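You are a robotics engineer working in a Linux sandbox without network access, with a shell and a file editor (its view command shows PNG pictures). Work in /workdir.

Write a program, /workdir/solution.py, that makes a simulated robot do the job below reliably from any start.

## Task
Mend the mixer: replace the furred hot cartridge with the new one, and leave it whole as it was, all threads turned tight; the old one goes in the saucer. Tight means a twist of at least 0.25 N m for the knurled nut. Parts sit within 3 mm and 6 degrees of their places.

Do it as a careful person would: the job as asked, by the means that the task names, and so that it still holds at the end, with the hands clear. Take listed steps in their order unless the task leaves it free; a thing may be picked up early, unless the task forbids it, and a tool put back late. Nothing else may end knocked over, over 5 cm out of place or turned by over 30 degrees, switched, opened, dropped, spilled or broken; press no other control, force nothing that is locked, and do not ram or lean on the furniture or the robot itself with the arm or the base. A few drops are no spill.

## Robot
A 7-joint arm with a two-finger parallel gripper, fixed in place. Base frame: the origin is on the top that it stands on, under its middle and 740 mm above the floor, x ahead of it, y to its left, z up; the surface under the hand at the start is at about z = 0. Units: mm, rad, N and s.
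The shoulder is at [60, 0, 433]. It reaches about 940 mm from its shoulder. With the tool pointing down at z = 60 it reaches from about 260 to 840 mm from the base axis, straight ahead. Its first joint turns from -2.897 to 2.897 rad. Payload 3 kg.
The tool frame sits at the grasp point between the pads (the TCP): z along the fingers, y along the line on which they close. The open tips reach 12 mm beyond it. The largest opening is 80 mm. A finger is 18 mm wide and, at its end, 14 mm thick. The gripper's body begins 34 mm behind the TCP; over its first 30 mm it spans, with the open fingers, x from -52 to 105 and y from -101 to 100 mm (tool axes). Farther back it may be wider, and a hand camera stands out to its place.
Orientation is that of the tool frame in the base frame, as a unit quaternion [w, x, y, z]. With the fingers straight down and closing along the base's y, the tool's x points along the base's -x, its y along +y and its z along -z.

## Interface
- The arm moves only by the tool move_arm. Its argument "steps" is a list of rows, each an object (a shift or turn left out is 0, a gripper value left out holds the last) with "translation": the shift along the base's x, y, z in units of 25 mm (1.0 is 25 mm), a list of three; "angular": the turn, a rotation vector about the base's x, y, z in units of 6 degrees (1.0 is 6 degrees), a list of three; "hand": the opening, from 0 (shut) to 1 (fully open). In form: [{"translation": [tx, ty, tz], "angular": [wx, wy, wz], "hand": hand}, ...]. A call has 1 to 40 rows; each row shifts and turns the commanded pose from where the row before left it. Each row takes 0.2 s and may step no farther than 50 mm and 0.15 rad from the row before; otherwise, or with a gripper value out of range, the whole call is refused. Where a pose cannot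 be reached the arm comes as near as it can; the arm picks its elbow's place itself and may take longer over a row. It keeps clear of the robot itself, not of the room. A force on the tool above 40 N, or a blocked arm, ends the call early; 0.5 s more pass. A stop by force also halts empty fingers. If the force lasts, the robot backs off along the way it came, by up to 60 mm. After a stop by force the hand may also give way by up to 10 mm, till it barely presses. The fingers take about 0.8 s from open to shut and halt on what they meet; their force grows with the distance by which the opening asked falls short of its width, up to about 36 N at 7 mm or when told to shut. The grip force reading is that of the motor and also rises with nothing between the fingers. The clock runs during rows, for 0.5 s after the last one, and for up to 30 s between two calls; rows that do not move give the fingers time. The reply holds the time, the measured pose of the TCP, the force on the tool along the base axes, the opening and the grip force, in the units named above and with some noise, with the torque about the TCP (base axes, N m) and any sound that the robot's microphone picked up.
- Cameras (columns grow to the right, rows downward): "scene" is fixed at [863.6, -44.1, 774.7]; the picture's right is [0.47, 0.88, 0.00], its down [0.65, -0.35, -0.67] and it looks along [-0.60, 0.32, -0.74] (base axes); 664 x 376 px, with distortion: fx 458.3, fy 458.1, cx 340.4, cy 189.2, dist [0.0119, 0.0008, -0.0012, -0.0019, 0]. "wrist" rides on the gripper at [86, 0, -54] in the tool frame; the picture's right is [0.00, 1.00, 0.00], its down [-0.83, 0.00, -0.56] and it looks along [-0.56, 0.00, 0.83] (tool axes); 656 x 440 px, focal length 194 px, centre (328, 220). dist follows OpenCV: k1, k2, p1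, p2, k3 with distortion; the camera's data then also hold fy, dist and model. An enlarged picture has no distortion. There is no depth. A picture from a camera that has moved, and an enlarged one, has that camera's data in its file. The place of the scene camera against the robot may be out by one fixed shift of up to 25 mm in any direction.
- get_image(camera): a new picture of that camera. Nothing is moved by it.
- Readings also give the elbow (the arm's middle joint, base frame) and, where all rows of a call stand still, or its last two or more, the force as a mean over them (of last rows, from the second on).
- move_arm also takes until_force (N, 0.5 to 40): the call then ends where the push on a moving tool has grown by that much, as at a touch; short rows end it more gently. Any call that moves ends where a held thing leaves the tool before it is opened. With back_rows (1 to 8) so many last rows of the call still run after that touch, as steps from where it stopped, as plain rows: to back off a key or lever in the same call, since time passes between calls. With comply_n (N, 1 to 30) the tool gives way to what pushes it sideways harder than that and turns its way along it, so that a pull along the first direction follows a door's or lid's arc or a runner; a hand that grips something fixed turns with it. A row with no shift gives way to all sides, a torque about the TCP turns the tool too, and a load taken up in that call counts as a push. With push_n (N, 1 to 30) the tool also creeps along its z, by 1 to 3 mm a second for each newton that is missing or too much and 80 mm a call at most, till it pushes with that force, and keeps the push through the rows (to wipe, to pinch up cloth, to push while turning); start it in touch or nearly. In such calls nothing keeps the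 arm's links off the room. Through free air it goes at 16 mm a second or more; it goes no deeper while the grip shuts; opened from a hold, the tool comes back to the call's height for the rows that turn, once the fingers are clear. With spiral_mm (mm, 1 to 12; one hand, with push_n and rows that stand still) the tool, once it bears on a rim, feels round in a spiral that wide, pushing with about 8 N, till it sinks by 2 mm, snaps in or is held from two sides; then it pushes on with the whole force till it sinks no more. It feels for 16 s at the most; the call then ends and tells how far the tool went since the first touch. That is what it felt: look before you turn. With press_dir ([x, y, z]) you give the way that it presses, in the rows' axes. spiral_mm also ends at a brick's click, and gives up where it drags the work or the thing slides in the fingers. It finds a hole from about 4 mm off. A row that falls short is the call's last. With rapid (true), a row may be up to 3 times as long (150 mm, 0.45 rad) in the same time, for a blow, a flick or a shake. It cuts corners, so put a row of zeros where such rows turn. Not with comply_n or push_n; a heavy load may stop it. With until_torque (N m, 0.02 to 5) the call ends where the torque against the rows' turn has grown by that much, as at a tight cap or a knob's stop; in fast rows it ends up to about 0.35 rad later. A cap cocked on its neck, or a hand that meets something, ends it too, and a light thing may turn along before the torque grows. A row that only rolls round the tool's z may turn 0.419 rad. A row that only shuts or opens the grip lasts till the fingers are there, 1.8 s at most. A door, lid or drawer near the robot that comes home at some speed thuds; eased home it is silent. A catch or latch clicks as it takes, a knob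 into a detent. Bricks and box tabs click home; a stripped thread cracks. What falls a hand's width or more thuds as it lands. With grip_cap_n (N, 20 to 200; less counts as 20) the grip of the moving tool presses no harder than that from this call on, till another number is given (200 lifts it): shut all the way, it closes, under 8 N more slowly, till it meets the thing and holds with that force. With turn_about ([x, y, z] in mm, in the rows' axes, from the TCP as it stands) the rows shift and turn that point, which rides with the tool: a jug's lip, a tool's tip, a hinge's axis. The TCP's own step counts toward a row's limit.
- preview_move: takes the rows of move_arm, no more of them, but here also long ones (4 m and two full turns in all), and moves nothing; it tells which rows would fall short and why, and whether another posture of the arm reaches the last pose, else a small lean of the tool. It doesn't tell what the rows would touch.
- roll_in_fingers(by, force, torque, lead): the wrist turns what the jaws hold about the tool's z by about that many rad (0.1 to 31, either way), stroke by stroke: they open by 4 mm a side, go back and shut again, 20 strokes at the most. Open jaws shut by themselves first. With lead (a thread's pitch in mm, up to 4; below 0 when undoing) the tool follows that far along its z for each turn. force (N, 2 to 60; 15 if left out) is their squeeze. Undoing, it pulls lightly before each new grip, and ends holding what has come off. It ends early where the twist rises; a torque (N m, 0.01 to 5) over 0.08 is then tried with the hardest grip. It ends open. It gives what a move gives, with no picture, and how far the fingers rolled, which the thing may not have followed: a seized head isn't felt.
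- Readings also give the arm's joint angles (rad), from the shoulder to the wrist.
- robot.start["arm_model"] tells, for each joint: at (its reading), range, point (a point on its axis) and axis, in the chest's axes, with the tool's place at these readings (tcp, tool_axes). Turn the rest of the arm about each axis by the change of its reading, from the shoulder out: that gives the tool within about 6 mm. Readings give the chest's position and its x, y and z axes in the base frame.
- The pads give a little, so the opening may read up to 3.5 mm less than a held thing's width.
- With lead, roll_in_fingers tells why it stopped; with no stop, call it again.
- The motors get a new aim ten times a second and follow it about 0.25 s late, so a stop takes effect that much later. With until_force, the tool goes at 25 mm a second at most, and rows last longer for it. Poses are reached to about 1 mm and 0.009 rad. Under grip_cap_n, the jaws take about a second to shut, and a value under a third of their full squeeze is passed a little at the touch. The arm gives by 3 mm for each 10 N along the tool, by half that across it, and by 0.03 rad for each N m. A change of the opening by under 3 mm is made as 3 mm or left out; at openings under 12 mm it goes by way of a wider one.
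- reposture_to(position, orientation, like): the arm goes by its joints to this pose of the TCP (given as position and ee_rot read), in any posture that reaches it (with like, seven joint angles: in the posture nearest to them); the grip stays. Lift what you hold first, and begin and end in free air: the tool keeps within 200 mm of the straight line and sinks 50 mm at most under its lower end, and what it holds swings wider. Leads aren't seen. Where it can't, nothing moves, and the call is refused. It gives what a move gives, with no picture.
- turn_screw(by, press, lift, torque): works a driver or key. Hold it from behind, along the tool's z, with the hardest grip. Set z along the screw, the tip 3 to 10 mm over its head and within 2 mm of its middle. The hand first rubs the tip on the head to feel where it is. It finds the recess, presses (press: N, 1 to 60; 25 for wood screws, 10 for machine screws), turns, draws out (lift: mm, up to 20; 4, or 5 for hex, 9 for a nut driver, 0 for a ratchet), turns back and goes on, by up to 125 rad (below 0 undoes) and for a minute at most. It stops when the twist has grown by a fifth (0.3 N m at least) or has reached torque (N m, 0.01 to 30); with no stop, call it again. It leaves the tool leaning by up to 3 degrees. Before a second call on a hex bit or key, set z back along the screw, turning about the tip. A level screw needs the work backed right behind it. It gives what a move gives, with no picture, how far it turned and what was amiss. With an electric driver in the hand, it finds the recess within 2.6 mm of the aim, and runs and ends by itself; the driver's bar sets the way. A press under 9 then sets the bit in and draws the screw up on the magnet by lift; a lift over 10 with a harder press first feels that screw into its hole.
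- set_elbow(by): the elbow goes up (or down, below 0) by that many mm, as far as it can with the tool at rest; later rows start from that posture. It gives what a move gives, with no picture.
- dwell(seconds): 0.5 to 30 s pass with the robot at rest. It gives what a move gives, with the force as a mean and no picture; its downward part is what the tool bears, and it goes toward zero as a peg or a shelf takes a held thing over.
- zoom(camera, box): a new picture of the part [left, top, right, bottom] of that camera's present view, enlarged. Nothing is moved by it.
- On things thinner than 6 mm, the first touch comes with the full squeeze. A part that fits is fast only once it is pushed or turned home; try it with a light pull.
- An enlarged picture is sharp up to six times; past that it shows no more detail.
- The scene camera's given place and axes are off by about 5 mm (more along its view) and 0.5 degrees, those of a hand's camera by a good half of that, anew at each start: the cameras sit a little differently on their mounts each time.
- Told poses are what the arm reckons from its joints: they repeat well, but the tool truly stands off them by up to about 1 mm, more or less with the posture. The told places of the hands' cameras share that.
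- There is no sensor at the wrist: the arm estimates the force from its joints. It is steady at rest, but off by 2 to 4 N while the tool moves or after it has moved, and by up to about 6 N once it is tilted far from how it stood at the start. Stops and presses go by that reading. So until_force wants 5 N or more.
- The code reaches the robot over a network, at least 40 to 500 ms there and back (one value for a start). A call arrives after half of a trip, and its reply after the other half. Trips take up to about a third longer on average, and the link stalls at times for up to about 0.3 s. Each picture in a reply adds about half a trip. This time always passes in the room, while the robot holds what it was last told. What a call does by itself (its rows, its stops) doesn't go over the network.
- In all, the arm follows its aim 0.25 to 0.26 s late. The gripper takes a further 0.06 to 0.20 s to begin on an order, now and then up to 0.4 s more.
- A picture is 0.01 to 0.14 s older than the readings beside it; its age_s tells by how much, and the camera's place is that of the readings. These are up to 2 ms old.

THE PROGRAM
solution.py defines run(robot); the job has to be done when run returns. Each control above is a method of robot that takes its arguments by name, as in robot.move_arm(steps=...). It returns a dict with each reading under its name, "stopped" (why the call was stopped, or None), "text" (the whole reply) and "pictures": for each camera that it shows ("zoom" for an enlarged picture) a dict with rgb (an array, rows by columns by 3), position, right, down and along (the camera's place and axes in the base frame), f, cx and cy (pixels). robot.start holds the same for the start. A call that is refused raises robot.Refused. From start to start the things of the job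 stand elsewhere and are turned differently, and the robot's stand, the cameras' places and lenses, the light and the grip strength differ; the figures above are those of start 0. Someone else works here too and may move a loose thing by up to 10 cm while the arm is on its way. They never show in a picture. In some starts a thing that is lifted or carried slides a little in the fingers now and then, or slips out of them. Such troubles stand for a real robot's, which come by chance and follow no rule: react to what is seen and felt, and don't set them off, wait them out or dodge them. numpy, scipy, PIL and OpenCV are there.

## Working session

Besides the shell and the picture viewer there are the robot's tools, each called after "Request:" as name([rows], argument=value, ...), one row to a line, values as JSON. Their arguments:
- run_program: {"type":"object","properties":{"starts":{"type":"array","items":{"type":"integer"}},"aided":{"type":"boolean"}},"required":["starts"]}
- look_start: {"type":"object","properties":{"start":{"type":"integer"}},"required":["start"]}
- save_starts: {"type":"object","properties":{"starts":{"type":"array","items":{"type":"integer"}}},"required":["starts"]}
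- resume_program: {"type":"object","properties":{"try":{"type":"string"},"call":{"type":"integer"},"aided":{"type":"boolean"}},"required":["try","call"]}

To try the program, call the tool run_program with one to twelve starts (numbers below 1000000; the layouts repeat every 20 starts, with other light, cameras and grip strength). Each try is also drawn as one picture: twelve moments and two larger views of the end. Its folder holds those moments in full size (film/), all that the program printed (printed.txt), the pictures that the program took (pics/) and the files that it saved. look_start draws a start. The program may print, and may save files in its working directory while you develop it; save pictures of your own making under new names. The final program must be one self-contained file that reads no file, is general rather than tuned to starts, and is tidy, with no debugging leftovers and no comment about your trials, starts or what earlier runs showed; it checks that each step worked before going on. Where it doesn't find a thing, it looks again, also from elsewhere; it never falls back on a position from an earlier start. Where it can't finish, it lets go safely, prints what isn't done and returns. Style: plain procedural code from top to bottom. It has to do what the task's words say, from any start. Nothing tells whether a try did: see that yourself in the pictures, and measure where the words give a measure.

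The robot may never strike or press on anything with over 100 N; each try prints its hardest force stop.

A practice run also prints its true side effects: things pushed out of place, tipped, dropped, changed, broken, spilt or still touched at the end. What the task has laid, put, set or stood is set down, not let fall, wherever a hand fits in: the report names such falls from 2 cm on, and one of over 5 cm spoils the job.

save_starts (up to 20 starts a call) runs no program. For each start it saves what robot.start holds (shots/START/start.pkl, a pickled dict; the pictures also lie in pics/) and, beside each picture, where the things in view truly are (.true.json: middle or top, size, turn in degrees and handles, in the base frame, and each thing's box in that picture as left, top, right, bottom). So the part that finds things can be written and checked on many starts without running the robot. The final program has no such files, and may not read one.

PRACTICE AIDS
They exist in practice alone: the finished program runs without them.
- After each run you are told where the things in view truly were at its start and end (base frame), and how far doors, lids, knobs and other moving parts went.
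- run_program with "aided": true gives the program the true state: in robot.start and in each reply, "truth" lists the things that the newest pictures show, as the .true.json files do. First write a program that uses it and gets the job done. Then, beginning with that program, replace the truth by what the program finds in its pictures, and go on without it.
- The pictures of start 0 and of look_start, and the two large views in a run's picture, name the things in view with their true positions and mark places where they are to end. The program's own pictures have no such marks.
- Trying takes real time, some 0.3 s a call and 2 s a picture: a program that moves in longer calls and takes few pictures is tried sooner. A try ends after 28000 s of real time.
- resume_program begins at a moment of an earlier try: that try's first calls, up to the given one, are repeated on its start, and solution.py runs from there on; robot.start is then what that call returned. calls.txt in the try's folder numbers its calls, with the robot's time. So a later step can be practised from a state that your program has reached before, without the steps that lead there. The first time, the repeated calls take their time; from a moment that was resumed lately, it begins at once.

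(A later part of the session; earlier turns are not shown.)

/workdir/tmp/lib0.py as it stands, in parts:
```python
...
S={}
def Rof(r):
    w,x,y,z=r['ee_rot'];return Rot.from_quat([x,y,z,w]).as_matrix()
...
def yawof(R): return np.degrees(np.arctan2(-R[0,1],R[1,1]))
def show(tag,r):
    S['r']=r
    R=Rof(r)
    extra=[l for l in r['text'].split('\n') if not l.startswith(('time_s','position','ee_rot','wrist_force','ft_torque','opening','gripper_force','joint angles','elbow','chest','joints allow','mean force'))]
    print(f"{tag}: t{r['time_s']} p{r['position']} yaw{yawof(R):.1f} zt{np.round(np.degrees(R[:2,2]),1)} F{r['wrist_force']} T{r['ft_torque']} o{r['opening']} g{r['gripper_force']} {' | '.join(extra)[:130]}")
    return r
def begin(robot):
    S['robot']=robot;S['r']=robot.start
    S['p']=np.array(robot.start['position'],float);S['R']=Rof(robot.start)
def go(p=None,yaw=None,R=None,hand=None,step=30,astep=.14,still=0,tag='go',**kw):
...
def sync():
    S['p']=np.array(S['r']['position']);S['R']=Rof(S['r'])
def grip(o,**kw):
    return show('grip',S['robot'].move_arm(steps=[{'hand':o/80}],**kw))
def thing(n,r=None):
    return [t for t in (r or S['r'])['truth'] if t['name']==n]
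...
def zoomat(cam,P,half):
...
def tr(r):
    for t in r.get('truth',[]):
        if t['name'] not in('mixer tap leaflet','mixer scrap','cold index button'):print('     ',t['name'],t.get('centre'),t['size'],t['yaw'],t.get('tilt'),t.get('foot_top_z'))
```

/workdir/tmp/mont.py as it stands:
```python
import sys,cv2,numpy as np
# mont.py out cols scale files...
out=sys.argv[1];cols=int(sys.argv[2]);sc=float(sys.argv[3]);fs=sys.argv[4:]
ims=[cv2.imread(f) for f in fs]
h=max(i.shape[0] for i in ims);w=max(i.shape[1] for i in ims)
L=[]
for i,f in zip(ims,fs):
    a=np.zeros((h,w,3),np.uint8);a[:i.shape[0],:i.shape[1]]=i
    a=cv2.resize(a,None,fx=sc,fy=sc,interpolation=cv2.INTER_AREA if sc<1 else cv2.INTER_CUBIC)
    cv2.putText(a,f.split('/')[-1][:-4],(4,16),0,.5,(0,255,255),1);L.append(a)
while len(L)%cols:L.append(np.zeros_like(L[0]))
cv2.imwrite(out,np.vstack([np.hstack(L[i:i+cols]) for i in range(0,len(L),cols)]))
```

View /workdir/tmp/m.png

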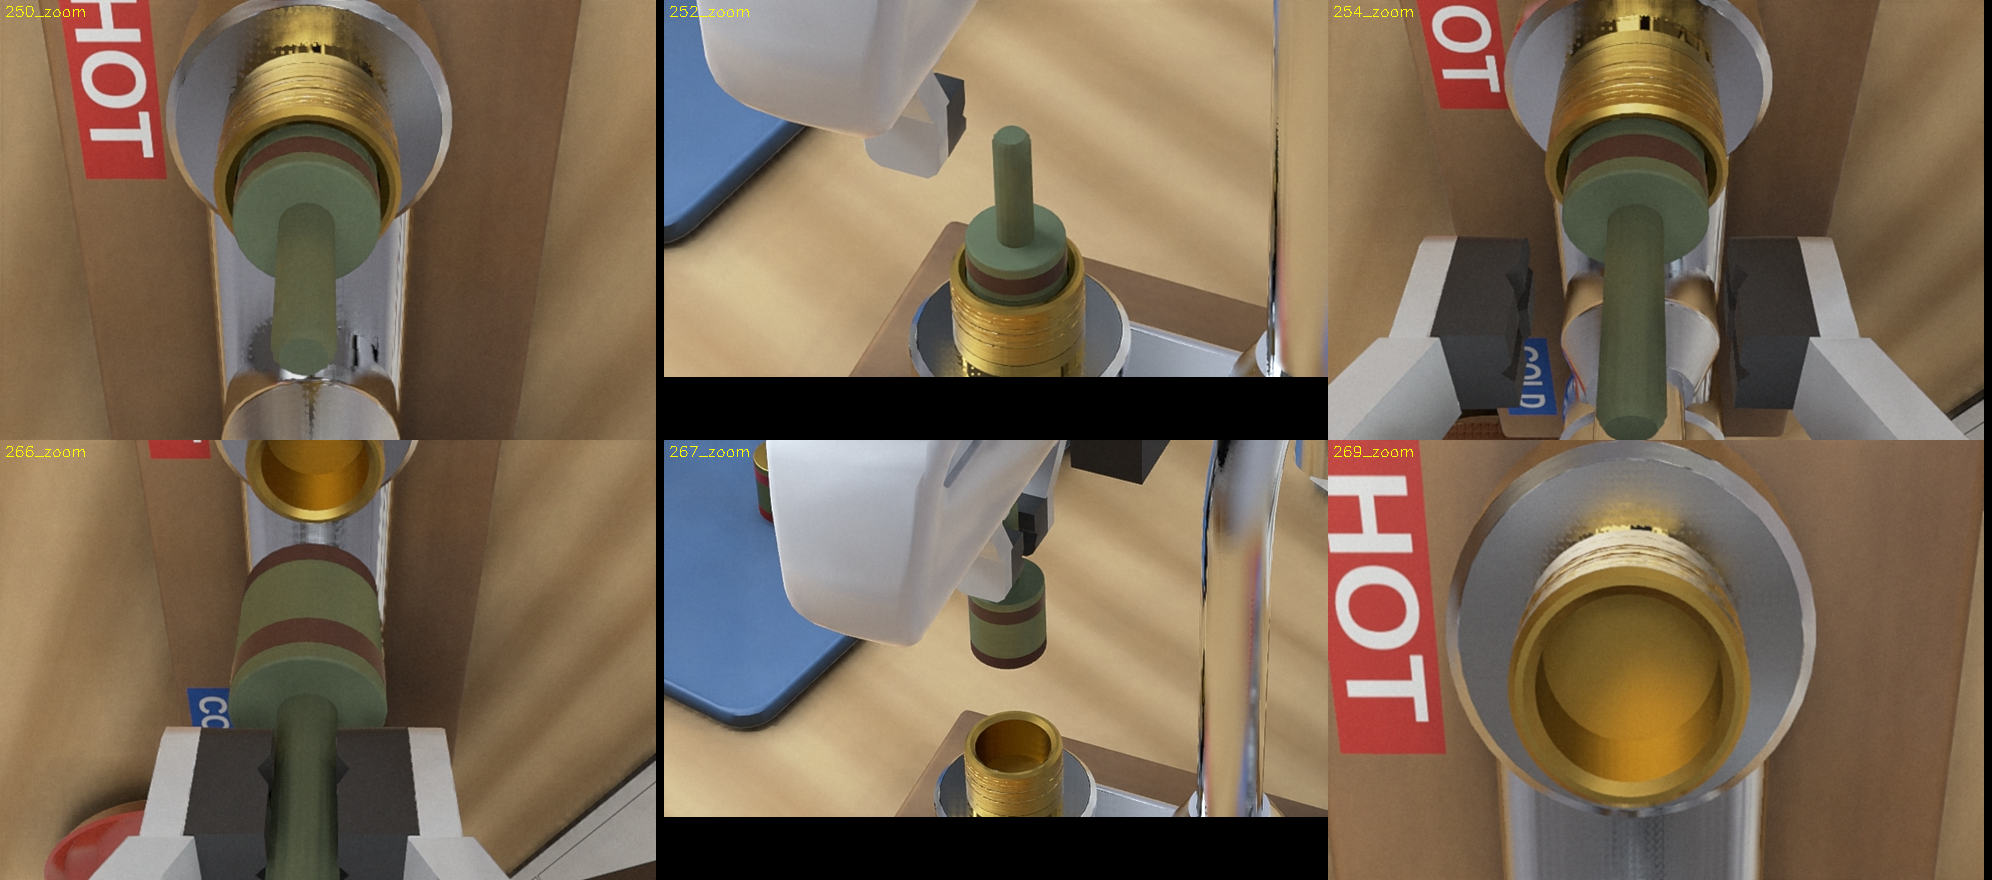

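```bash
cd /workdir && python3 - <<'E'
import json,numpy as np
for s in range(20):
    T={}
    for c in('scene','wrist'):
        for t in json.load(open(f'shots/{s}/pics/000_{c}.true.json'))['things']:T[t['name']]=t
    m=T['spare mixer tap'];h=np.array(T['hot index button']['centre'][:2]);y=np.radians(m['yaw']);R=np.array([[np.cos(y),np.sin(y)],[-np.sin(y),np.cos(y)]])
    o=f"{s} hot r{np.hypot(h[0]-60,h[1]):.0f} az{np.degrees(np.arctan2(h[1],h[0]-60)):.0f} yaw{m['yaw']:.0f}"
    for n,k in(('mixer scrap','top'),('new cartridge','centre'),('blue parts tray','centre'),('mixer tap leaflet','centre')):
        if n in T:
            p=np.array(T[n][k][:2]);o+=f" | {n.split()[-1]} r{np.hypot(p[0]-60,p[1]):.0f} az{np.degrees(np.arctan2(p[1],p[0]-60)):.0f} loc{np.round(R@(p-h)).astype(int)}"
    print(o)
E
cat tmp/lib0.py > solution.py; cat >> solution.py <<'E'
def fine(p,yaw=None):
    go(p,yaw)
    for k in range(3):
        e=np.array(p)-S['r']['position']
        if np.abs(e[:2]).max()<.3:break
        go(S['p']+e*[1,1,0],tag=' fine');S['p']=np.array(p,float)
def run(robot):
    begin(robot) if 'position' in robot.start else None
    S['robot']=robot
    H=np.array([510,169.]);Y=23
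    show('d',robot.dwell(seconds=.5));sync()
    go([*H,200],Y)
    go([*H,330],Y)
    go([795,214,330],Y)
    go([795,214,70],Y)
    go([795,214,45],Y,step=3,until_force=6)
    zoomat('wrist',[795,214,20],70)
    grip(40);sync()
    go([795,214,330],Y)
    C=[289,251]
    go([*C,330],Y)
    fine([*C,110])
    zoomat('wrist',[*C,35],35)
    fine([*C,52])
    grip(0)
    go([*C,170])
    zoomat('wrist',[*C,140],35)
    fine([*H,135])
    go([*H,105],step=3,until_force=6)
    r=zoomat('wrist',[*H,90],35);tr(r)
    grip(40);sync()
    go([*H,170],hand=80)
    N=[400,70]
    go([*N,170]);fine([*N,100])
    zoomat('wrist',[*N,12],35)
    fine([*N,21.5])
    grip(0)
    go([*N,170])
    go([*H,170])
    fine([*H,150],Y+40)
    go([*H,85],step=3,until_force=6)
    r=zoomat('wrist',[*H,90],35);tr(r)
E
sed -i "s/^    begin(robot) if.*$//" solution.py
```

```text
0 hot r376 az51 yaw-30 | scrap r627 az26 loc[286 150] | cartridge r264 az78 loc[-146 -120]
1 hot r437 az66 yaw76 | scrap r809 az66 loc[366 -67] | cartridge r370 az105 loc[-105  255]
2 hot r427 az30 yaw-29 | scrap r755 az20 loc[270 208] | cartridge r298 az56 loc[-192  -69] | leaflet r698 az52 loc[-112  323]
3 hot r497 az40 yaw-8 | scrap r816 az26 loc[345  85] | cartridge r310 az52 loc[-178 -100] | tray r306 az62 loc[-228  -81] | leaflet r677 az54 loc[-14 228]
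4 hot r489 az85 yaw81 | scrap r817 az76 loc[ 326 -113] | cartridge r366 az113 loc[-178  159] | leaflet r746 az105 loc[192 271]
5 hot r474 az45 yaw-15 | scrap r744 az22 loc[357  38] | cartridge r311 az65 loc[-183 -105] | tray r322 az75 loc[-235  -90] | leaflet r681 az59 loc[-47 242]
6 hot r429 az13 yaw9 | scrap r756 az18 loc[318  86] | cartridge r322 az53 loc[-198  194] | tray r310 az63 loc[-246  220] | leaflet r750 az46 loc[173 417]
7 hot r302 az69 yaw52 | scrap r659 az70 loc[339 112]
8 hot r494 az25 yaw-27 | scrap r858 az24 loc[234 279] | cartridge r385 az55 loc[-251   -8]
9 hot r317 az32 yaw-38 | scrap r711 az24 loc[220 333]
10 hot r442 az69 yaw46 | scrap r761 az69 loc[296 119] | cartridge r355 az102 loc[-207  120]
11 hot r422 az-11 yaw-51 | scrap r727 az-21 loc[308  89] | cartridge r254 az4 loc[-175  -67] | tray r245 az16 loc[-225  -48] | leaflet r597 az9 loc[-25 244]
12 hot r449 az32 yaw17 | scrap r796 az20 loc[363 -82] | cartridge r333 az55 loc[-169   84] | tray r318 az64 loc[-214  113] | leaflet r722 az51 loc[169 281]
13 hot r491 az72 yaw47 | scrap r814 az64 loc[334  31] | cartridge r372 az100 loc[-224   93] | tray r364 az109 loc[-273  115] | leaflet r694 az102 loc[-50 365]
14 hot r439 az31 yaw-30 | scrap r793 az26 loc[229 275] | cartridge r297 az56 loc[-188  -89]
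15 hot r426 az55 yaw-37 | scrap r637 az28 loc[287 151] | cartridge r307 az84 loc[-141 -162] | tray r320 az93 loc[-191 -182] | leaflet r657 az67 loc[-139  213]
16 hot r481 az21 yaw23 | scrap r774 az16 loc[288 -71] | cartridge r340 az48 loc[-171  162] | tray r314 az56 loc[-217  191]
17 hot r468 az40 yaw-8 | scrap r765 az25 loc[330  67] | cartridge r317 az62 loc[-204  -50] | leaflet r702 az58 loc[-28 294]
18 hot r351 az48 yaw-45 | scrap r676 az30 loc[198 301] | cartridge r318 az87 loc[-192 -113] | tray r328 az96 loc[-236 -144] | leaflet r702 az59 loc[-151  331]
19 hot r343 az35 yaw-15 | scrap r644 az22 loc[294 125] | cartridge r276 az78 loc[-236   14] | tray r293 az88 loc[-289   24] | leaflet r654 az51 loc[ 43 337]
```

Request:
resume_program(try="runs/009_start16", call=225, aided=true)

```text
start 16: the program ran to its end; ended at 397 s after 47 calls; force stops 1, the hardest at 40 N; side effects: mixer hot valve is still touched; picture: runs/010_start16/film.png
truly, at the start (base frame, mm): spare mixer tap middle [569.0, 220.0, 124.0], turned 23.0 degrees; new cartridge middle [289.0, 251.0, 34.0], turned 12.0 degrees; chrome shroud middle [510.0, 169.0, 79.0], turned 23.0 degrees; cross head middle [510.0, 169.0, 112.0], turned 23.0 degrees; chrome shroud middle [648.0, 227.0, 79.0], turned 23.0 degrees; cross head middle [648.0, 227.0, 112.0], turned 23.0 degrees; hot index button middle [510.0, 169.0, 129.0], turned 23.0 degrees; cold index button middle [648.0, 227.0, 129.0], turned 23.0 degrees; mixer scrap top [803.0, 216.0, 5.0], turned 0.0 degrees; blue parts tray middle [236.0, 260.0, 5.0], turned 12.0 degrees
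truly, at the end (base frame, mm): spare mixer tap middle [569.0, 220.0, 124.0], turned 23.0 degrees; new cartridge middle [510.0, 169.0, 92.0], turned 12.0 degrees; chrome shroud middle [420.0, -31.0, 21.0], turned 23.0 degrees; cross head middle [349.0, 21.0, 12.0], turned 23.0 degrees; chrome shroud middle [648.0, 227.0, 79.0], turned 23.0 degrees; cross head middle [648.0, 227.0, 112.0], turned 23.0 degrees; knurled nut middle [469.0, 7.0, 12.0], turned 17.0 degrees; hot index button middle [330.0, 100.0, 7.0], turned 23.0 degrees; cold index button middle [648.0, 227.0, 129.0], turned 23.0 degrees; furred hot cartridge middle [795.0, 215.0, 35.0], turned 23.0 degrees; mixer scrap top [803.0, 216.0, 5.0], turned 0.0 degrees; blue parts tray middle [236.0, 260.0, 5.0], turned 12.0 degrees; saucer middle [803.0, 216.0, 12.0], turned 0.0 degrees; mixer tap leaflet middle [644.0, 489.0, 133.0], turned -5.0 degrees
: t382.5 p[400.8, 69.2, 35.9] yaw23.1 zt[-0.2 -0.5] F[0.0, 2.5, 2.1] T[-0.48, -0.03, -0.03] o79.6 g0.0 stops so far: 1, the hardest at 40 N | stopped in row 3: the force on the tool passed its limit at 40 N (the readings are from aft
 fine: t383.6 p[400.3, 69.6, 35.7] yaw23.1 zt[-0.4 -0.4] F[0.4, 1.5, 0.2] T[-0.25, 0.03, -0.06] o79.6 g0.2 stops so far: 1, the hardest at 40 N
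 fine: t384.6 p[400.3, 69.6, 35.7] yaw23.1 zt[-0.4 -0.4] F[0.4, 1.5, 0.2] T[-0.25, 0.04, -0.07] o79.6 g0.1 stops so far: 1, the hardest at 40 N
 fine: t385.6 p[399.5, 70.3, 35.6] yaw23.1 zt[-0.4 -0.4] F[0.5, 1.0, -0.1] T[-0.19, 0.04, -0.07] o79.6 g0.1 stops so far: 1, the hardest at 40 N
grip: t387.3 p[399.5, 70.2, 35.6] yaw23.1 zt[-0.4 -0.4] F[0.5, 1.0, -0.1] T[-0.19, 0.03, -0.07] o0.0 g19.6 stops so far: 1, the hardest at 40 N
go: t389.1 p[398.9, 71.0, 184.0] yaw23.1 zt[-0.  -0.5] F[2.2, 1.5, -1.7] T[-0.21, 0.34, -0.18] o0.0 g19.9 stops so far: 1, the hardest at 40 N
go: t390.9 p[509.4, 169.4, 184.4] yaw23.0 zt[ 0.  -0.7] F[1.9, -0.6, -1.2] T[0.0, 0.12, -0.07] o0.0 g19.4 stops so far: 1, the hardest at 40 N
go: t392.7 p[509.5, 169.7, 164.2] yaw63.2 zt[ 0.1 -0.2] F[0.6, 1.3, -2.8] T[-0.19, 0.04, 0.08] o0.0 g20.1 stops so far: 1, the hardest at 40 N
 fine: t393.7 p[510.1, 169.1, 164.0] yaw62.9 zt[ 0.1 -0.1] F[0.5, 1.4, -2.6] T[-0.22, 0.06, 0.07] o0.0 g20.1 stops so far: 1, the hardest at 40 N
go: t396.9 p[510.4, 168.9, 134.2] yaw62.9 zt[ 0.1 -0.1] F[1.8, 1.1, -0.1] T[-0.11, 0.11, 0.02] o0.0 g19.6 stops so far: 1, the hardest at 40 N | stopped in row 12: the force on the tool changed by as much as was asked; the commanded pos
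      spare mixer tap [569.0, 220.0, 124.0] [240.0, 158.0, 248.0] 23.0 0 [0.0, 248.0]
      new cartridge [510.0, 169.0, 92.0] [24.0, 24.0, 60.0] 12.0 0 [62.0, 122.0]
      chrome shroud [420.0, -31.0, 21.0] [50.0, 50.0, 42.0] 23.0 0 [0.0, 42.0]
      cross head [349.0, 21.0, 12.0] [58.0, 58.0, 24.0] 23.0 0 [0.0, 24.0]
      chrome shroud [648.0, 227.0, 79.0] [50.0, 50.0, 42.0] 23.0 0 [58.0, 100.0]
      cross head [648.0, 227.0, 112.0] [58.0, 58.0, 24.0] 23.0 0 [100.0, 124.0]
      knurled nut [469.0, 7.0, 12.0] [41.0, 41.0, 24.0] 17.0 0 [0.0, 24.0]
      hot index button [330.0, 100.0, 7.0] [19.0, 19.0, 13.0] 23.0 0 [0.0, 13.0]
      furred hot cartridge [795.0, 215.0, 35.0] [24.0, 24.0, 60.0] 23.0 0 [5.0, 65.0]
      blue parts tray [236.0, 260.0, 5.0] [240.0, 260.0, 9.0] 12.0 0 [0.0, 9.0]
      saucer [803.0, 216.0, 12.0] [140.0, 136.0, 24.0] 0.0 0 [0.0, 24.0]
```

```bash
cd /workdir && grep -v '^     ' runs/010_start16/printed.txt | head -28| cut -c1-110; tail -1 runs/010_start16/calls.txt; python3 tmp/mont.py tmp/m.png 3 .8 $(ls runs/010_start16/pics/*zoom.png | tail -6)
```

```text
d: t329.9 p[539.8, 181.5, 199.9] yaw22.8 zt[0. 0.] F[-1.5, 0.5, -1.7] T[-0.27, -0.32, -0.12] o8.6 g27.6 
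go: t331.1 p[510.1, 169.5, 199.9] yaw22.8 zt[0.1 0. ] F[1.6, 0.2, -0.6] T[0.0, 0.25, -0.02] o8.6 g28.2 
go: t332.9 p[509.6, 169.2, 330.1] yaw22.8 zt[0. 0.] F[0.2, 0.5, -0.9] T[-0.1, 0.15, -0.2] o8.6 g28.1 
go: t335.7 p[795.0, 213.9, 329.5] yaw22.8 zt[0. 0.] F[0.3, 0.2, -0.7] T[-0.06, 0.07, -0.11] o8.6 g27.2 
go: t338.4 p[795.0, 214.1, 70.3] yaw22.8 zt[0.1 0. ] F[1.4, 0.4, 0.1] T[-0.09, 0.19, -0.09] o8.6 g28.1 
go: t340.8 p[794.9, 214.5, 52.7] yaw22.8 zt[0. 0.] F[2.8, 1.7, 2.2] T[-0.22, 0.45, 0.06] o8.6 g27.8 stopped in
grip: t342.6 p[794.9, 214.5, 52.7] yaw22.8 zt[0.1 0. ] F[3.0, 1.9, 1.8] T[-0.21, 0.44, 0.06] o39.5 g0.0 
go: t345.3 p[794.8, 212.8, 329.5] yaw23.3 zt[-0.1 -0.1] F[0.0, 1.3, -1.5] T[-0.15, -0.07, -0.04] o39.5 g0.0 
go: t350.2 p[288.6, 250.3, 329.9] yaw23.1 zt[-0.1 -0. ] F[0.9, 0.7, 0.3] T[0.0, 0.1, -0.11] o39.5 g0.1 
go: t353.0 p[288.9, 250.2, 109.5] yaw23.2 zt[-0.4  0. ] F[0.8, 0.3, 0.0] T[-0.06, 0.01, 0.06] o39.5 g0.0 
 fine: t353.9 p[288.8, 251.6, 109.9] yaw23.2 zt[-0.3 -0.1] F[0.6, 1.1, -1.3] T[-0.14, -0.02, 0.0] o39.5 g0.1 
 fine: t354.9 p[288.5, 249.9, 109.6] yaw23.2 zt[-0.3 -0.1] F[0.1, 1.5, -1.5] T[-0.17, 0.02, -0.01] o39.5 g0.1 
 fine: t355.9 p[289.6, 251.9, 109.6] yaw23.2 zt[-0.3 -0.1] F[-0.1, 0.8, -1.0] T[-0.09, -0.11, -0.04] o39.5 g0.
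go: t357.7 p[289.2, 251.5, 51.2] yaw23.2 zt[-0.3 -0.1] F[-1.4, -0.7, 0.3] T[-0.03, -0.08, 0.01] o39.5 g0.1 
 fine: t358.7 p[289.2, 251.5, 51.2] yaw23.2 zt[-0.3 -0.1] F[-1.3, -0.6, 0.1] T[-0.03, -0.06, 0.01] o39.5 g0.1 
 fine: t359.6 p[289.2, 251.4, 51.2] yaw23.2 zt[-0.3 -0.1] F[-1.3, -0.1, 0.1] T[-0.05, -0.06, 0.0] o39.5 g0.1 
 fine: t360.7 p[288.4, 250.6, 51.2] yaw23.2 zt[-0.3 -0.1] F[-1.0, -0.4, -0.6] T[-0.02, -0.01, 0.0] o39.5 g0.1 
grip: t362.1 p[288.4, 250.6, 51.2] yaw23.2 zt[-0.3 -0.1] F[-1.1, -0.4, -0.5] T[-0.01, 0.0, 0.0] o8.6 g28.3 
go: t363.6 p[287.8, 249.9, 169.4] yaw23.2 zt[-0.3 -0.1] F[-0.5, 1.2, -2.5] T[-0.15, -0.01, -0.18] o8.6 g28.1 
go: t366.5 p[509.4, 168.5, 134.2] yaw23.2 zt[-0.4  0. ] F[0.1, 1.4, -0.9] T[-0.22, 0.07, -0.05] o8.6 g27.8 
 fine: t367.5 p[509.5, 169.7, 133.9] yaw23.2 zt[-0.3 -0.1] F[-0.1, 0.7, -0.9] T[-0.15, 0.04, -0.02] o8.6 g28.0
 fine: t368.5 p[510.4, 168.6, 134.8] yaw23.2 zt[-0.3 -0.1] F[-0.4, 1.1, -1.1] T[-0.18, 0.05, -0.06] o8.6 g27.5
 fine: t369.5 p[510.4, 168.6, 134.5] yaw23.2 zt[-0.3 -0.1] F[-0.3, 1.0, -1.0] T[-0.16, 0.05, -0.07] o8.6 g28.0
go: t371.3 p[509.9, 169.0, 123.7] yaw23.2 zt[-0.3 -0.1] F[-0.5, 1.9, -0.9] T[-0.19, 0.04, -0.04] o8.6 g27.8 st
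grip: t373.1 p[509.9, 169.0, 123.8] yaw23.2 zt[-0.3 -0.1] F[-0.1, 1.9, -0.2] T[-0.18, 0.03, -0.04] o39.5 g0.0 
go: t374.4 p[510.1, 168.5, 169.9] yaw23.2 zt[-0.3 -0.1] F[1.0, 0.9, -1.2] T[-0.12, 0.19, -0.1] o79.6 g0.0 
go: t376.2 p[400.4, 70.0, 170.4] yaw23.2 zt[-0.2  0.1] F[-0.1, 2.8, -0.3] T[-0.24, 0.15, -0.18] o79.6 g0.1 
go: t377.6 p[400.6, 70.2, 100.4] yaw23.2 zt[-0.3 -0.1] F[0.0, 0.8, 0.7] T[-0.13, 0.0, 0.0] o79.6 g0.2 
272 397.2 s zoom
```

View /workdir/tmp/m.png

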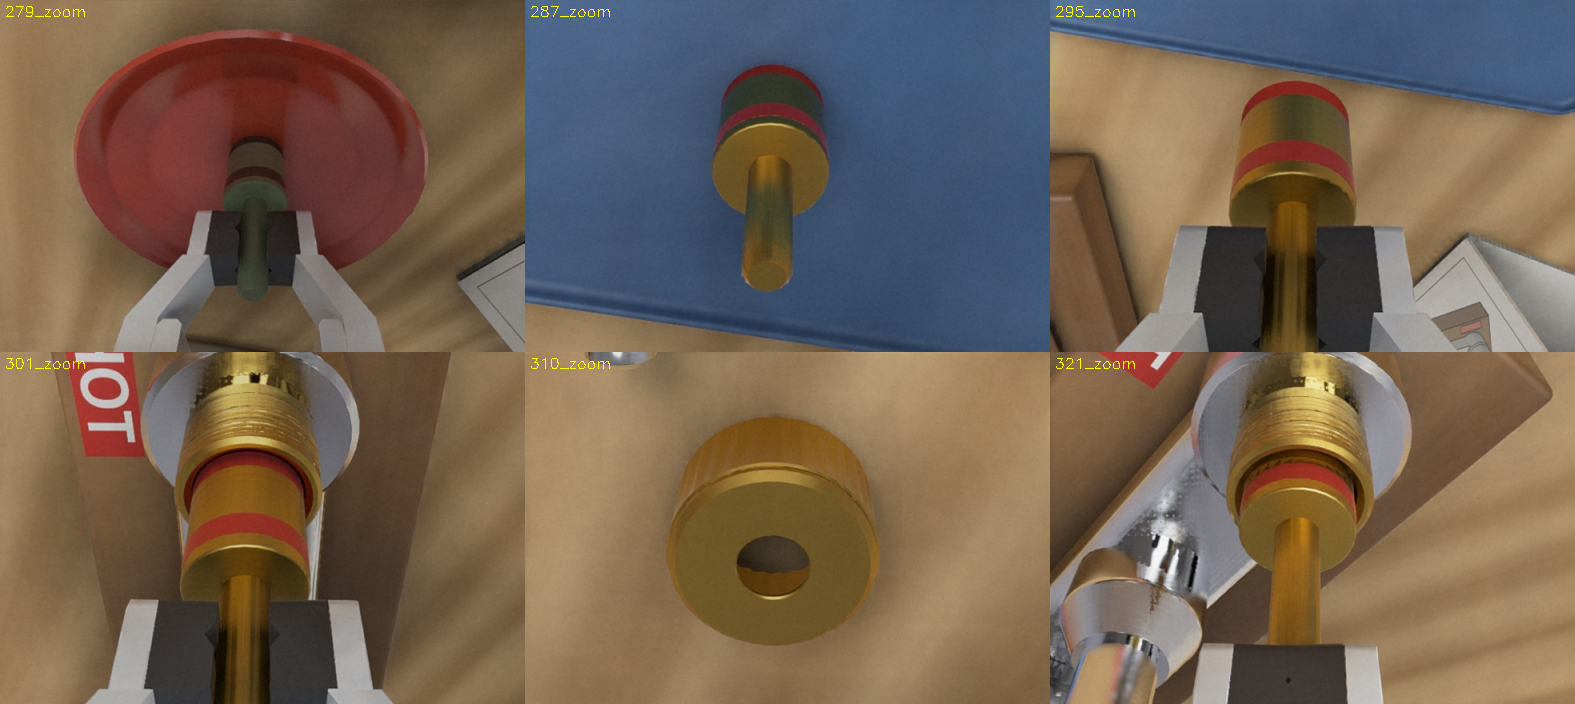

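```bash
cd /workdir && ls runs/010_start16/film; sed -n 252,268p runs/010_start16/calls.txt | tr '\n' ';'; grep -v '^     ' runs/010_start16/printed.txt | sed -n 28,33p | cut -c1-330;  python3 tmp/mont.py tmp/m.png 3 .8 $(ls runs/010_start16/film/*.png | tail -6)
```

```text
00_289s.png
01_305s.png
02_305s.png
03_322s.png
04_322s.png
05_341s.png
06_341s.png
07_360s.png
08_360s.png
09_379s.png
10_379s.png
11_397s.png
252 371.3 s move_arm;253 371.6 s zoom;254 373.1 s move_arm;255 374.4 s move_arm;256 376.2 s move_arm;257 377.6 s move_arm;258 378.6 s move_arm;259 379.6 s move_arm;260 380.6 s move_arm;261 380.8 s zoom;262 382.5 s move_arm;263 383.6 s move_arm;264 384.6 s move_arm;265 385.6 s move_arm;266 387.3 s move_arm;267 389.1 s move_arm;268 390.9 s move_arm;go: t377.6 p[400.6, 70.2, 100.4] yaw23.2 zt[-0.3 -0.1] F[0.0, 0.8, 0.7] T[-0.13, 0.0, 0.0] o79.6 g0.2 
 fine: t378.6 p[399.9, 69.5, 100.8] yaw23.2 zt[-0.3 -0.1] F[0.1, 0.9, 0.3] T[-0.11, 0.05, -0.07] o79.6 g0.0 
 fine: t379.6 p[399.9, 69.5, 100.8] yaw23.2 zt[-0.3 -0.1] F[0.1, 1.0, 0.3] T[-0.11, 0.05, -0.06] o79.6 g0.2 
 fine: t380.6 p[400.1, 71.2, 100.4] yaw23.2 zt[-0.3 -0.1] F[-0.1, 0.4, 0.7] T[-0.06, -0.06, -0.05] o79.6 g0.1 
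go: t382.5 p[400.8, 69.2, 35.9] yaw23.1 zt[-0.2 -0.5] F[0.0, 2.5, 2.1] T[-0.48, -0.03, -0.03] o79.6 g0.0 stops so far: 1, the hardest at 40 N | stopped in row 3: the force on the tool passed its limit at 40 N (the readings are from aft
 fine: t383.6 p[400.3, 69.6, 35.7] yaw23.1 zt[-0.4 -0.4] F[0.4, 1.5, 0.2] T[-0.25, 0.03, -0.06] o79.6 g0.2 stops so far: 1, the hardest at 40 N
```

View /workdir/tmp/m.png

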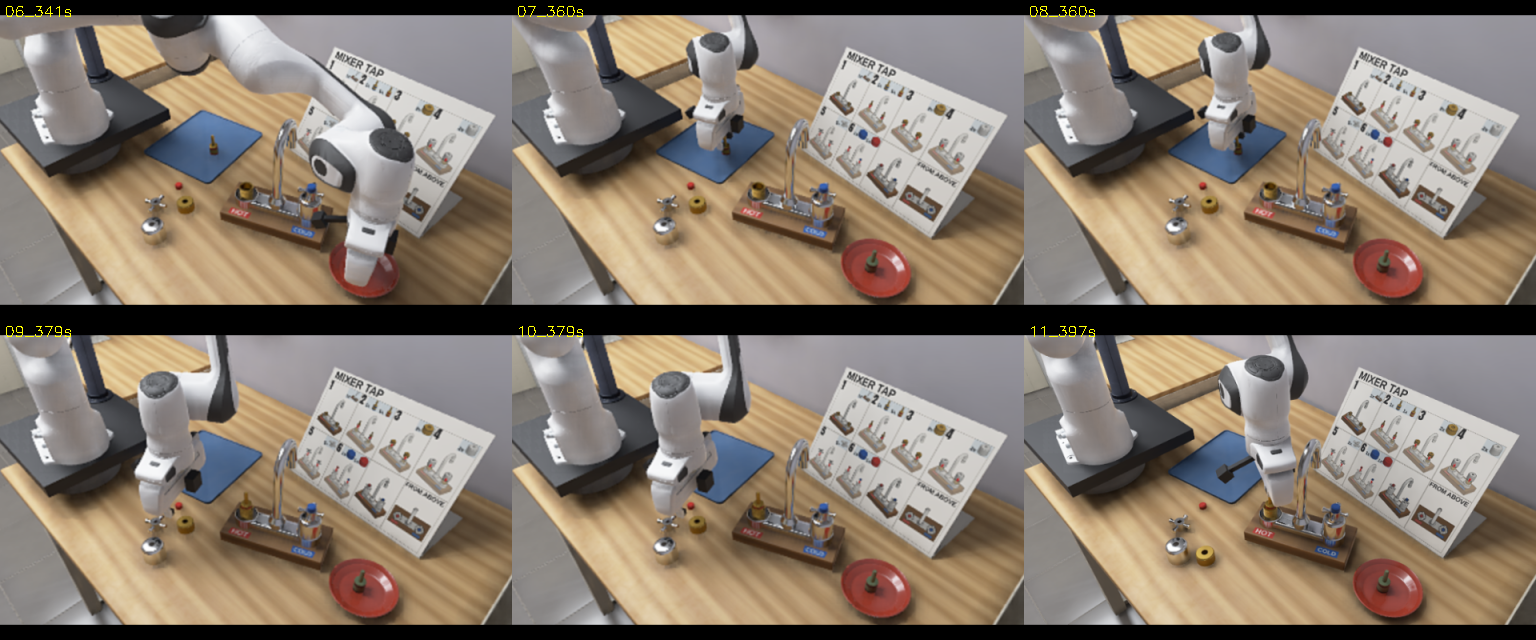

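```bash
cd /workdir && cat tmp/lib0.py > solution.py; cat >> solution.py <<'E'
def run(robot):
    S['robot']=robot
    H=np.array([510,169.]);Y=23
    show('d',robot.dwell(seconds=.5));sync()
    for z in (90,75,60,50,40,30,21.5):
        go([400,70,z],until_force=8)
        g=robot.get_image(camera='wrist');print([(x['centre'],x['yaw'],x['tilt']) for x in thing('knurled nut',g)])
E
```

```text
(no output)
```

Request:
resume_program(try="runs/010_start16", call=261, aided=true)

```text
start 16: the program ran to its end; ended at 394 s after 15 calls; force stops 0; side effects: none; picture: runs/011_start16/film.png
truly, at the start (base frame, mm): spare mixer tap middle [569.0, 220.0, 124.0], turned 23.0 degrees; new cartridge middle [289.0, 251.0, 34.0], turned 12.0 degrees; chrome shroud middle [510.0, 169.0, 79.0], turned 23.0 degrees; cross head middle [510.0, 169.0, 112.0], turned 23.0 degrees; chrome shroud middle [648.0, 227.0, 79.0], turned 23.0 degrees; cross head middle [648.0, 227.0, 112.0], turned 23.0 degrees; hot index button middle [510.0, 169.0, 129.0], turned 23.0 degrees; cold index button middle [648.0, 227.0, 129.0], turned 23.0 degrees; mixer scrap top [803.0, 216.0, 5.0], turned 0.0 degrees; blue parts tray middle [236.0, 260.0, 5.0], turned 12.0 degrees
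truly, at the end (base frame, mm): spare mixer tap middle [569.0, 220.0, 124.0], turned 23.0 degrees; new cartridge middle [510.0, 169.0, 92.0], turned 12.0 degrees; chrome shroud middle [420.0, -31.0, 21.0], turned 23.0 degrees; cross head middle [349.0, 21.0, 12.0], turned 23.0 degrees; chrome shroud middle [648.0, 227.0, 79.0], turned 23.0 degrees; cross head middle [648.0, 227.0, 112.0], turned 23.0 degrees; knurled nut middle [469.0, 9.0, 12.0], turned 24.0 degrees; hot index button middle [330.0, 100.0, 7.0], turned 23.0 degrees; cold index button middle [648.0, 227.0, 129.0], turned 23.0 degrees; furred hot cartridge middle [795.0, 215.0, 35.0], turned 23.0 degrees; mixer scrap top [803.0, 216.0, 5.0], turned 0.0 degrees; blue parts tray middle [236.0, 260.0, 5.0], turned 12.0 degrees; saucer middle [803.0, 216.0, 12.0], turned 0.0 degrees
d: t382.3 p[399.8, 71.1, 100.6] yaw23.2 zt[-0.3 -0.1] F[-0.1, 0.4, 0.7] T[-0.07, -0.05, -0.05] o79.6 g0.1 
go: t383.5 p[400.7, 69.3, 89.5] yaw23.2 zt[-0.3 -0.1] F[1.2, 1.8, 0.8] T[-0.16, 0.15, -0.04] o79.6 g0.1 
[([400.0, 70.0, 12.0], 26.0, 0)]
go: t385.3 p[399.9, 70.0, 74.8] yaw23.2 zt[-0.3 -0.1] F[0.8, 2.3, 0.5] T[-0.26, 0.13, 0.02] o79.6 g0.0 
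[([469.0, 9.0, 12.0], 24.0, 0)]
go: t387.1 p[399.8, 69.8, 59.8] yaw23.2 zt[-0.3 -0.1] F[0.9, 1.3, 0.7] T[-0.21, 0.16, -0.03] o79.6 g0.2 
[([469.0, 9.0, 12.0], 24.0, 0)]
go: t388.7 p[400.1, 69.5, 49.3] yaw23.2 zt[-0.3 -0.1] F[0.4, 0.9, 0.3] T[-0.14, 0.1, -0.04] o79.6 g0.0 
[([469.0, 9.0, 12.0], 24.0, 0)]
go: t390.3 p[400.0, 69.7, 39.4] yaw23.2 zt[-0.3 -0.1] F[0.0, 1.0, -0.6] T[-0.11, 0.06, -0.05] o79.6 g0.1 
[([469.0, 9.0, 12.0], 24.0, 0)]
go: t391.9 p[399.7, 69.6, 29.7] yaw23.2 zt[-0.3 -0.1] F[0.0, 1.6, -0.4] T[-0.13, 0.08, -0.06] o79.6 g0.1 
[([469.0, 9.0, 12.0], 24.0, 0)]
go: t393.5 p[399.8, 69.2, 21.2] yaw23.2 zt[-0.3 -0.1] F[-0.9, 2.3, -0.1] T[-0.32, -0.01, -0.1] o79.6 g0.2 
[([469.0, 9.0, 12.0], 24.0, 0)]
```

```bash
cd /workdir && tail -1 runs/011_start16/calls.txt; cat tmp/lib0.py > solution.py; cat >> solution.py <<'E'
def nut():
    g=S['robot'].get_image(camera='wrist');return [(x['centre'],x['yaw'],x['tilt']) for x in thing('knurled nut',g)]
def run(robot):
    S['robot']=robot
    H=np.array([510,169.]);Y=23
    show('d',robot.dwell(seconds=.5));sync()
    go([400,70,80],hand=56)
    go([469,9,80],39)
    go([469,9,21.5],until_force=8)
    grip(0)
    go([469,9,170])
    go([*H,170])
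    go([*H,145],Y+40)
    go([*H,85],step=3,until_force=6)
    print(nut())
    for k in range(18):
        r=robot.move_arm(steps=[{'angular':[0,0,-10/6]}]*8+[{}]*2,push_n=4,until_torque=.4)
        show('t',r);print(nut())
        if r['stopped']:break
        robot.move_arm(steps=[{'hand':50/80}])
        r=robot.move_arm(steps=[{'angular':[0,0,20/6]}]*4)
        r=robot.move_arm(steps=[{'hand':0}])
    for k in range(8):
        r=robot.move_arm(steps=[{'angular':[0,0,-1/6]}]+[{}]*4)
        show('s',r);print(nut())
        if r['ft_torque'][2]>.7:break
E
```

```text
276 393.8 s get_image
```

Request:
resume_program(try="runs/011_start16", call=276, aided=true)

```text
start 16: the program ran to its end; ended at 559 s after 103 calls; force stops 0; side effects: mixer hot nut is still touched; picture: runs/012_start16/film.png
truly, at the start (base frame, mm): spare mixer tap middle [569.0, 220.0, 124.0], turned 23.0 degrees; new cartridge middle [289.0, 251.0, 34.0], turned 12.0 degrees; chrome shroud middle [510.0, 169.0, 79.0], turned 23.0 degrees; cross head middle [510.0, 169.0, 112.0], turned 23.0 degrees; chrome shroud middle [648.0, 227.0, 79.0], turned 23.0 degrees; cross head middle [648.0, 227.0, 112.0], turned 23.0 degrees; hot index button middle [510.0, 169.0, 129.0], turned 23.0 degrees; cold index button middle [648.0, 227.0, 129.0], turned 23.0 degrees; mixer scrap top [803.0, 216.0, 5.0], turned 0.0 degrees; blue parts tray middle [236.0, 260.0, 5.0], turned 12.0 degrees
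truly, at the end (base frame, mm): spare mixer tap middle [569.0, 221.0, 124.0], turned 23.0 degrees; new cartridge middle [508.0, 169.0, 92.0], turned -28.0 degrees; chrome shroud middle [420.0, -31.0, 21.0], turned 23.0 degrees; cross head middle [349.0, 21.0, 12.0], turned 23.0 degrees; chrome shroud middle [647.0, 227.0, 79.0], turned 23.0 degrees; cross head middle [647.0, 227.0, 112.0], turned 23.0 degrees; knurled nut middle [509.0, 170.0, 81.0], turned -78.0 degrees; hot index button middle [330.0, 100.0, 7.0], turned 23.0 degrees; cold index button middle [647.0, 227.0, 129.0], turned 23.0 degrees; furred hot cartridge middle [795.0, 215.0, 35.0], turned 23.0 degrees; mixer scrap top [803.0, 216.0, 5.0], turned 0.0 degrees; blue parts tray middle [236.0, 260.0, 5.0], turned 12.0 degrees; saucer middle [803.0, 216.0, 12.0], turned 0.0 degrees; mixer tap leaflet middle [644.0, 489.0, 133.0], turned -5.0 degrees
[([509.0, 169.0, 83.0], -153.0, 0)]
t: t473.8 p[509.9, 169.1, 87.6] yaw-17.1 zt[0.1 0.1] F[-0.6, -1.1, 4.7] T[0.02, 0.29, -0.12] o40.3 g27.7 
[([509.0, 169.0, 83.0], 126.0, 0)]
t: t482.4 p[510.3, 168.9, 87.6] yaw-16.6 zt[ 0.3 -0. ] F[4.1, 0.8, 1.3] T[-0.06, 0.31, -0.12] o40.6 g28.2 
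[([509.0, 169.0, 82.0], 46.0, 0)]
t: t490.5 p[510.1, 169.1, 87.6] yaw-16.6 zt[0.  0.1] F[-0.5, 1.3, 3.6] T[-0.1, 0.03, -0.06] o39.5 g27.7 
[([509.0, 169.0, 82.0], -33.0, 0)]
t: t499.1 p[510.6, 169.0, 87.7] yaw-16.8 zt[ 0.1 -0. ] F[1.9, -0.3, 4.8] T[-0.22, 0.08, -0.1] o40.3 g27.8 
[([509.0, 170.0, 82.0], -113.0, 0)]
t: t507.8 p[510.0, 169.3, 87.6] yaw-16.6 zt[-0.1  0. ] F[-3.1, 0.7, 3.8] T[-0.32, 0.02, -0.08] o40.6 g28.0 
[([509.0, 170.0, 81.0], 167.0, 0)]
t: t516.0 p[509.7, 169.2, 87.7] yaw-16.7 zt[0.  0.1] F[-3.1, 0.3, 5.6] T[-0.14, 0.09, 0.08] o39.5 g27.0 
[([509.0, 170.0, 81.0], 87.0, 0)]
t: t525.0 p[510.0, 169.2, 87.6] yaw-16.7 zt[0. 0.] F[-0.3, 1.5, 2.4] T[-0.05, 0.1, -0.12] o40.3 g27.9 
[([509.0, 170.0, 81.0], 6.0, 0)]
t: t533.3 p[510.1, 169.3, 87.3] yaw-16.8 zt[0. 0.] F[-0.5, 0.7, 4.2] T[0.09, 0.28, 0.01] o39.5 g27.9 
[([509.0, 170.0, 81.0], -62.0, 0)]
t: t540.2 p[509.1, 170.3, 87.6] yaw56.6 zt[-0.1 -0.1] F[1.1, 0.6, -0.2] T[0.06, 0.07, 0.16] o39.5 g25.5 stopped in row 3: the torque grew by the amount asked; the commanded pose is now the measured one
[([509.0, 170.0, 81.0], -78.0, 0)]
s: t542.5 p[509.2, 170.4, 87.6] yaw55.9 zt[0. 0.] F[2.1, 1.7, -1.4] T[-0.25, -0.05, 0.24] o39.5 g24.8 
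[([509.0, 170.0, 81.0], -78.0, 0)]
s: t544.8 p[509.3, 170.5, 87.6] yaw54.8 zt[0. 0.] F[1.2, 1.5, -1.0] T[-0.05, 0.12, 0.45] o39.5 g25.3 
[([509.0, 170.0, 81.0], -78.0, 0)]
s: t547.1 p[509.3, 170.6, 87.6] yaw54.1 zt[-0.1 -0.1] F[1.4, 1.1, -0.9] T[0.08, 0.25, 0.4] o39.8 g25.6 
[([509.0, 170.0, 81.0], -78.0, 0)]
s: t549.3 p[509.4, 170.7, 87.6] yaw52.8 zt[-0.1 -0.1] F[1.2, 1.4, -0.7] T[-0.03, 0.04, 0.42] o39.8 g25.9 
[([509.0, 170.0, 81.0], -78.0, 0)]
s: t551.5 p[509.5, 170.8, 87.6] yaw52.0 zt[-0.1 -0.2] F[1.1, 1.1, -0.4] T[0.12, 0.24, 0.33] o40.0 g26.7 
[([509.0, 170.0, 81.0], -78.0, 0)]
s: t553.7 p[509.5, 170.6, 87.6] yaw50.7 zt[0. 0.] F[3.1, 2.8, -0.8] T[-0.05, 0.19, 0.26] o40.0 g27.0 
[([509.0, 170.0, 81.0], -78.0, 0)]
s: t555.9 p[509.4, 170.5, 87.6] yaw49.8 zt[0. 0.] F[0.2, 1.4, -0.6] T[-0.16, -0.01, 0.38] o40.3 g27.2 
[([509.0, 170.0, 81.0], -78.0, 0)]
s: t558.1 p[509.5, 170.6, 87.6] yaw48.9 zt[0. 0.] F[0.3, 1.5, -0.9] T[-0.08, 0.14, 0.21] o40.3 g27.5 
[([509.0, 170.0, 81.0], -78.0, 0)]
```

```bash
cd /workdir && head -34 runs/012_start16/printed.txt | cut -c1-120
```

```text
d: t395.3 p[399.6, 69.4, 21.3] yaw23.2 zt[-0.3 -0.1] F[-0.9, 2.4, -0.2] T[-0.32, -0.01, -0.09] o79.6 g0.1 
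go: t396.4 p[400.7, 70.1, 79.9] yaw23.2 zt[-0.3 -0.1] F[1.6, 1.7, -1.8] T[-0.18, 0.09, -0.21] o55.4 g0.1 
go: t398.0 p[469.6, 9.2, 79.8] yaw39.2 zt[0.1 0.4] F[0.0, 1.8, -0.1] T[-0.24, 0.04, -0.01] o55.4 g0.0 
go: t401.1 p[469.1, 9.2, 21.7] yaw38.9 zt[0.1 0.4] F[2.2, 0.9, 1.1] T[-0.09, 0.14, -0.03] o55.4 g0.0 
grip: t402.5 p[469.1, 9.2, 21.6] yaw38.9 zt[0.1 0.4] F[2.2, 1.0, 1.1] T[-0.09, 0.13, -0.02] o39.3 g28.1 
go: t404.3 p[469.5, 9.7, 170.5] yaw39.0 zt[-0.1  0.2] F[-0.6, 2.6, -1.4] T[-0.22, -0.1, -0.23] o39.3 g28.3 
go: t406.3 p[509.7, 170.2, 170.1] yaw39.0 zt[0.1 0.1] F[1.3, -0.1, 0.1] T[-0.03, 0.11, -0.04] o39.3 g28.0 
go: t407.7 p[510.2, 169.5, 145.1] yaw62.9 zt[-0.1  0.2] F[2.1, 0.0, 1.8] T[0.04, 0.23, -0.09] o39.3 g28.1 
go: t412.2 p[509.6, 169.3, 94.8] yaw62.8 zt[-0.1  0.2] F[1.7, 0.6, 0.8] T[-0.08, 0.15, -0.04] o39.3 g27.7 stopped in row
[([509.0, 169.0, 85.0], 48.0, 0)]
t: t415.4 p[509.6, 169.2, 94.4] yaw-17.0 zt[0.1 0.2] F[-2.8, -1.4, 2.2] T[-0.06, -0.03, 0.01] o39.3 g27.9 
[([510.0, 169.0, 85.0], -32.0, 0)]
t: t423.9 p[510.1, 169.1, 93.4] yaw-16.8 zt[0.1 0.2] F[-3.2, 0.2, 3.8] T[-0.15, -0.05, -0.07] o40.3 g28.1 
[([510.0, 169.0, 85.0], -112.0, 0)]
t: t432.0 p[509.7, 169.2, 91.3] yaw-16.9 zt[0.1 0.2] F[-3.0, 0.2, 4.2] T[-0.18, 0.15, -0.08] o40.3 g27.9 
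[([509.0, 169.0, 84.0], 168.0, 0)]
t: t440.0 p[510.0, 169.0, 89.1] yaw-17.2 zt[0.  0.2] F[-0.5, 2.2, 4.1] T[-0.18, 0.26, -0.05] o39.5 g28.2 
[([509.0, 169.0, 84.0], 88.0, 0)]
t: t448.9 p[510.1, 169.0, 87.5] yaw-17.0 zt[0.1 0.1] F[-1.4, 0.9, 3.8] T[-0.01, 0.09, 0.05] o40.3 g28.4 
[([509.0, 169.0, 84.0], 7.0, 0)]
t: t458.2 p[509.9, 169.0, 87.6] yaw-16.3 zt[-0.2  0. ] F[-2.1, -1.5, 2.4] T[0.08, 0.01, -0.14] o40.6 g28.3 
[([509.0, 169.0, 84.0], -73.0, 0)]
t: t466.1 p[510.1, 169.0, 87.7] yaw-16.7 zt[0.2 0.3] F[-0.1, 1.5, 4.2] T[-0.11, 0.08, -0.07] o39.5 g27.6 
[([509.0, 169.0, 83.0], -153.0, 0)]
t: t473.8 p[509.9, 169.1, 87.6] yaw-17.1 zt[0.1 0.1] F[-0.6, -1.1, 4.7] T[0.02, 0.29, -0.12] o40.3 g27.7 
[([509.0, 169.0, 83.0], 126.0, 0)]
t: t482.4 p[510.3, 168.9, 87.6] yaw-16.6 zt[ 0.3 -0. ] F[4.1, 0.8, 1.3] T[-0.06, 0.31, -0.12] o40.6 g28.2 
[([509.0, 169.0, 82.0], 46.0, 0)]
t: t490.5 p[510.1, 169.1, 87.6] yaw-16.6 zt[0.  0.1] F[-0.5, 1.3, 3.6] T[-0.1, 0.03, -0.06] o39.5 g27.7 
[([509.0, 169.0, 82.0], -33.0, 0)]
t: t499.1 p[510.6, 169.0, 87.7] yaw-16.8 zt[ 0.1 -0. ] F[1.9, -0.3, 4.8] T[-0.22, 0.08, -0.1] o40.3 g27.8 
[([509.0, 170.0, 82.0], -113.0, 0)]
t: t507.8 p[510.0, 169.3, 87.6] yaw-16.6 zt[-0.1  0. ] F[-3.1, 0.7, 3.8] T[-0.32, 0.02, -0.08] o40.6 g28.0 
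[([509.0, 170.0, 81.0], 167.0, 0)]
```

```bash
cd /workdir && tail -1 runs/012_start16/calls.txt; cat tmp/lib0.py > solution.py; cat >> solution.py <<'E'
def nut():
    g=S['robot'].get_image(camera='wrist');return [(x['centre'],x['yaw'],x['tilt']) for x in thing('knurled nut',g)]
def run(robot):
    S['robot']=robot
    H=np.array([509.3,170.]);Y=23
    show('d',robot.dwell(seconds=.5));sync()
    grip(50)
    go([*H,90],Y-10)
    grip(0)
    for k in range(9):
        r=robot.move_arm(steps=[{'angular':[0,0,(1 if k<6 else 10)/6]}]*(1 if k<6 else 1)+[{}]*4)
        print(round(yawof(Rof(r)),1),r['ft_torque'][2],nut())
    grip(50);sync()
    go([*H,90],Y+35)
    for k in range(2):
        r=robot.roll_in_fingers(by=1.2,force=30,torque=.35,lead=1.5)
        show('roll',r);print([l for l in r['text'].split('\n') if not l.startswith(('time_s','position','ee_rot','wrist_force','ft_torque','opening','gripper_force','joint','elbow','chest'))],nut())
        sync();go([*H,90],Y+35)
E
```

```text
379 558.4 s get_image
```

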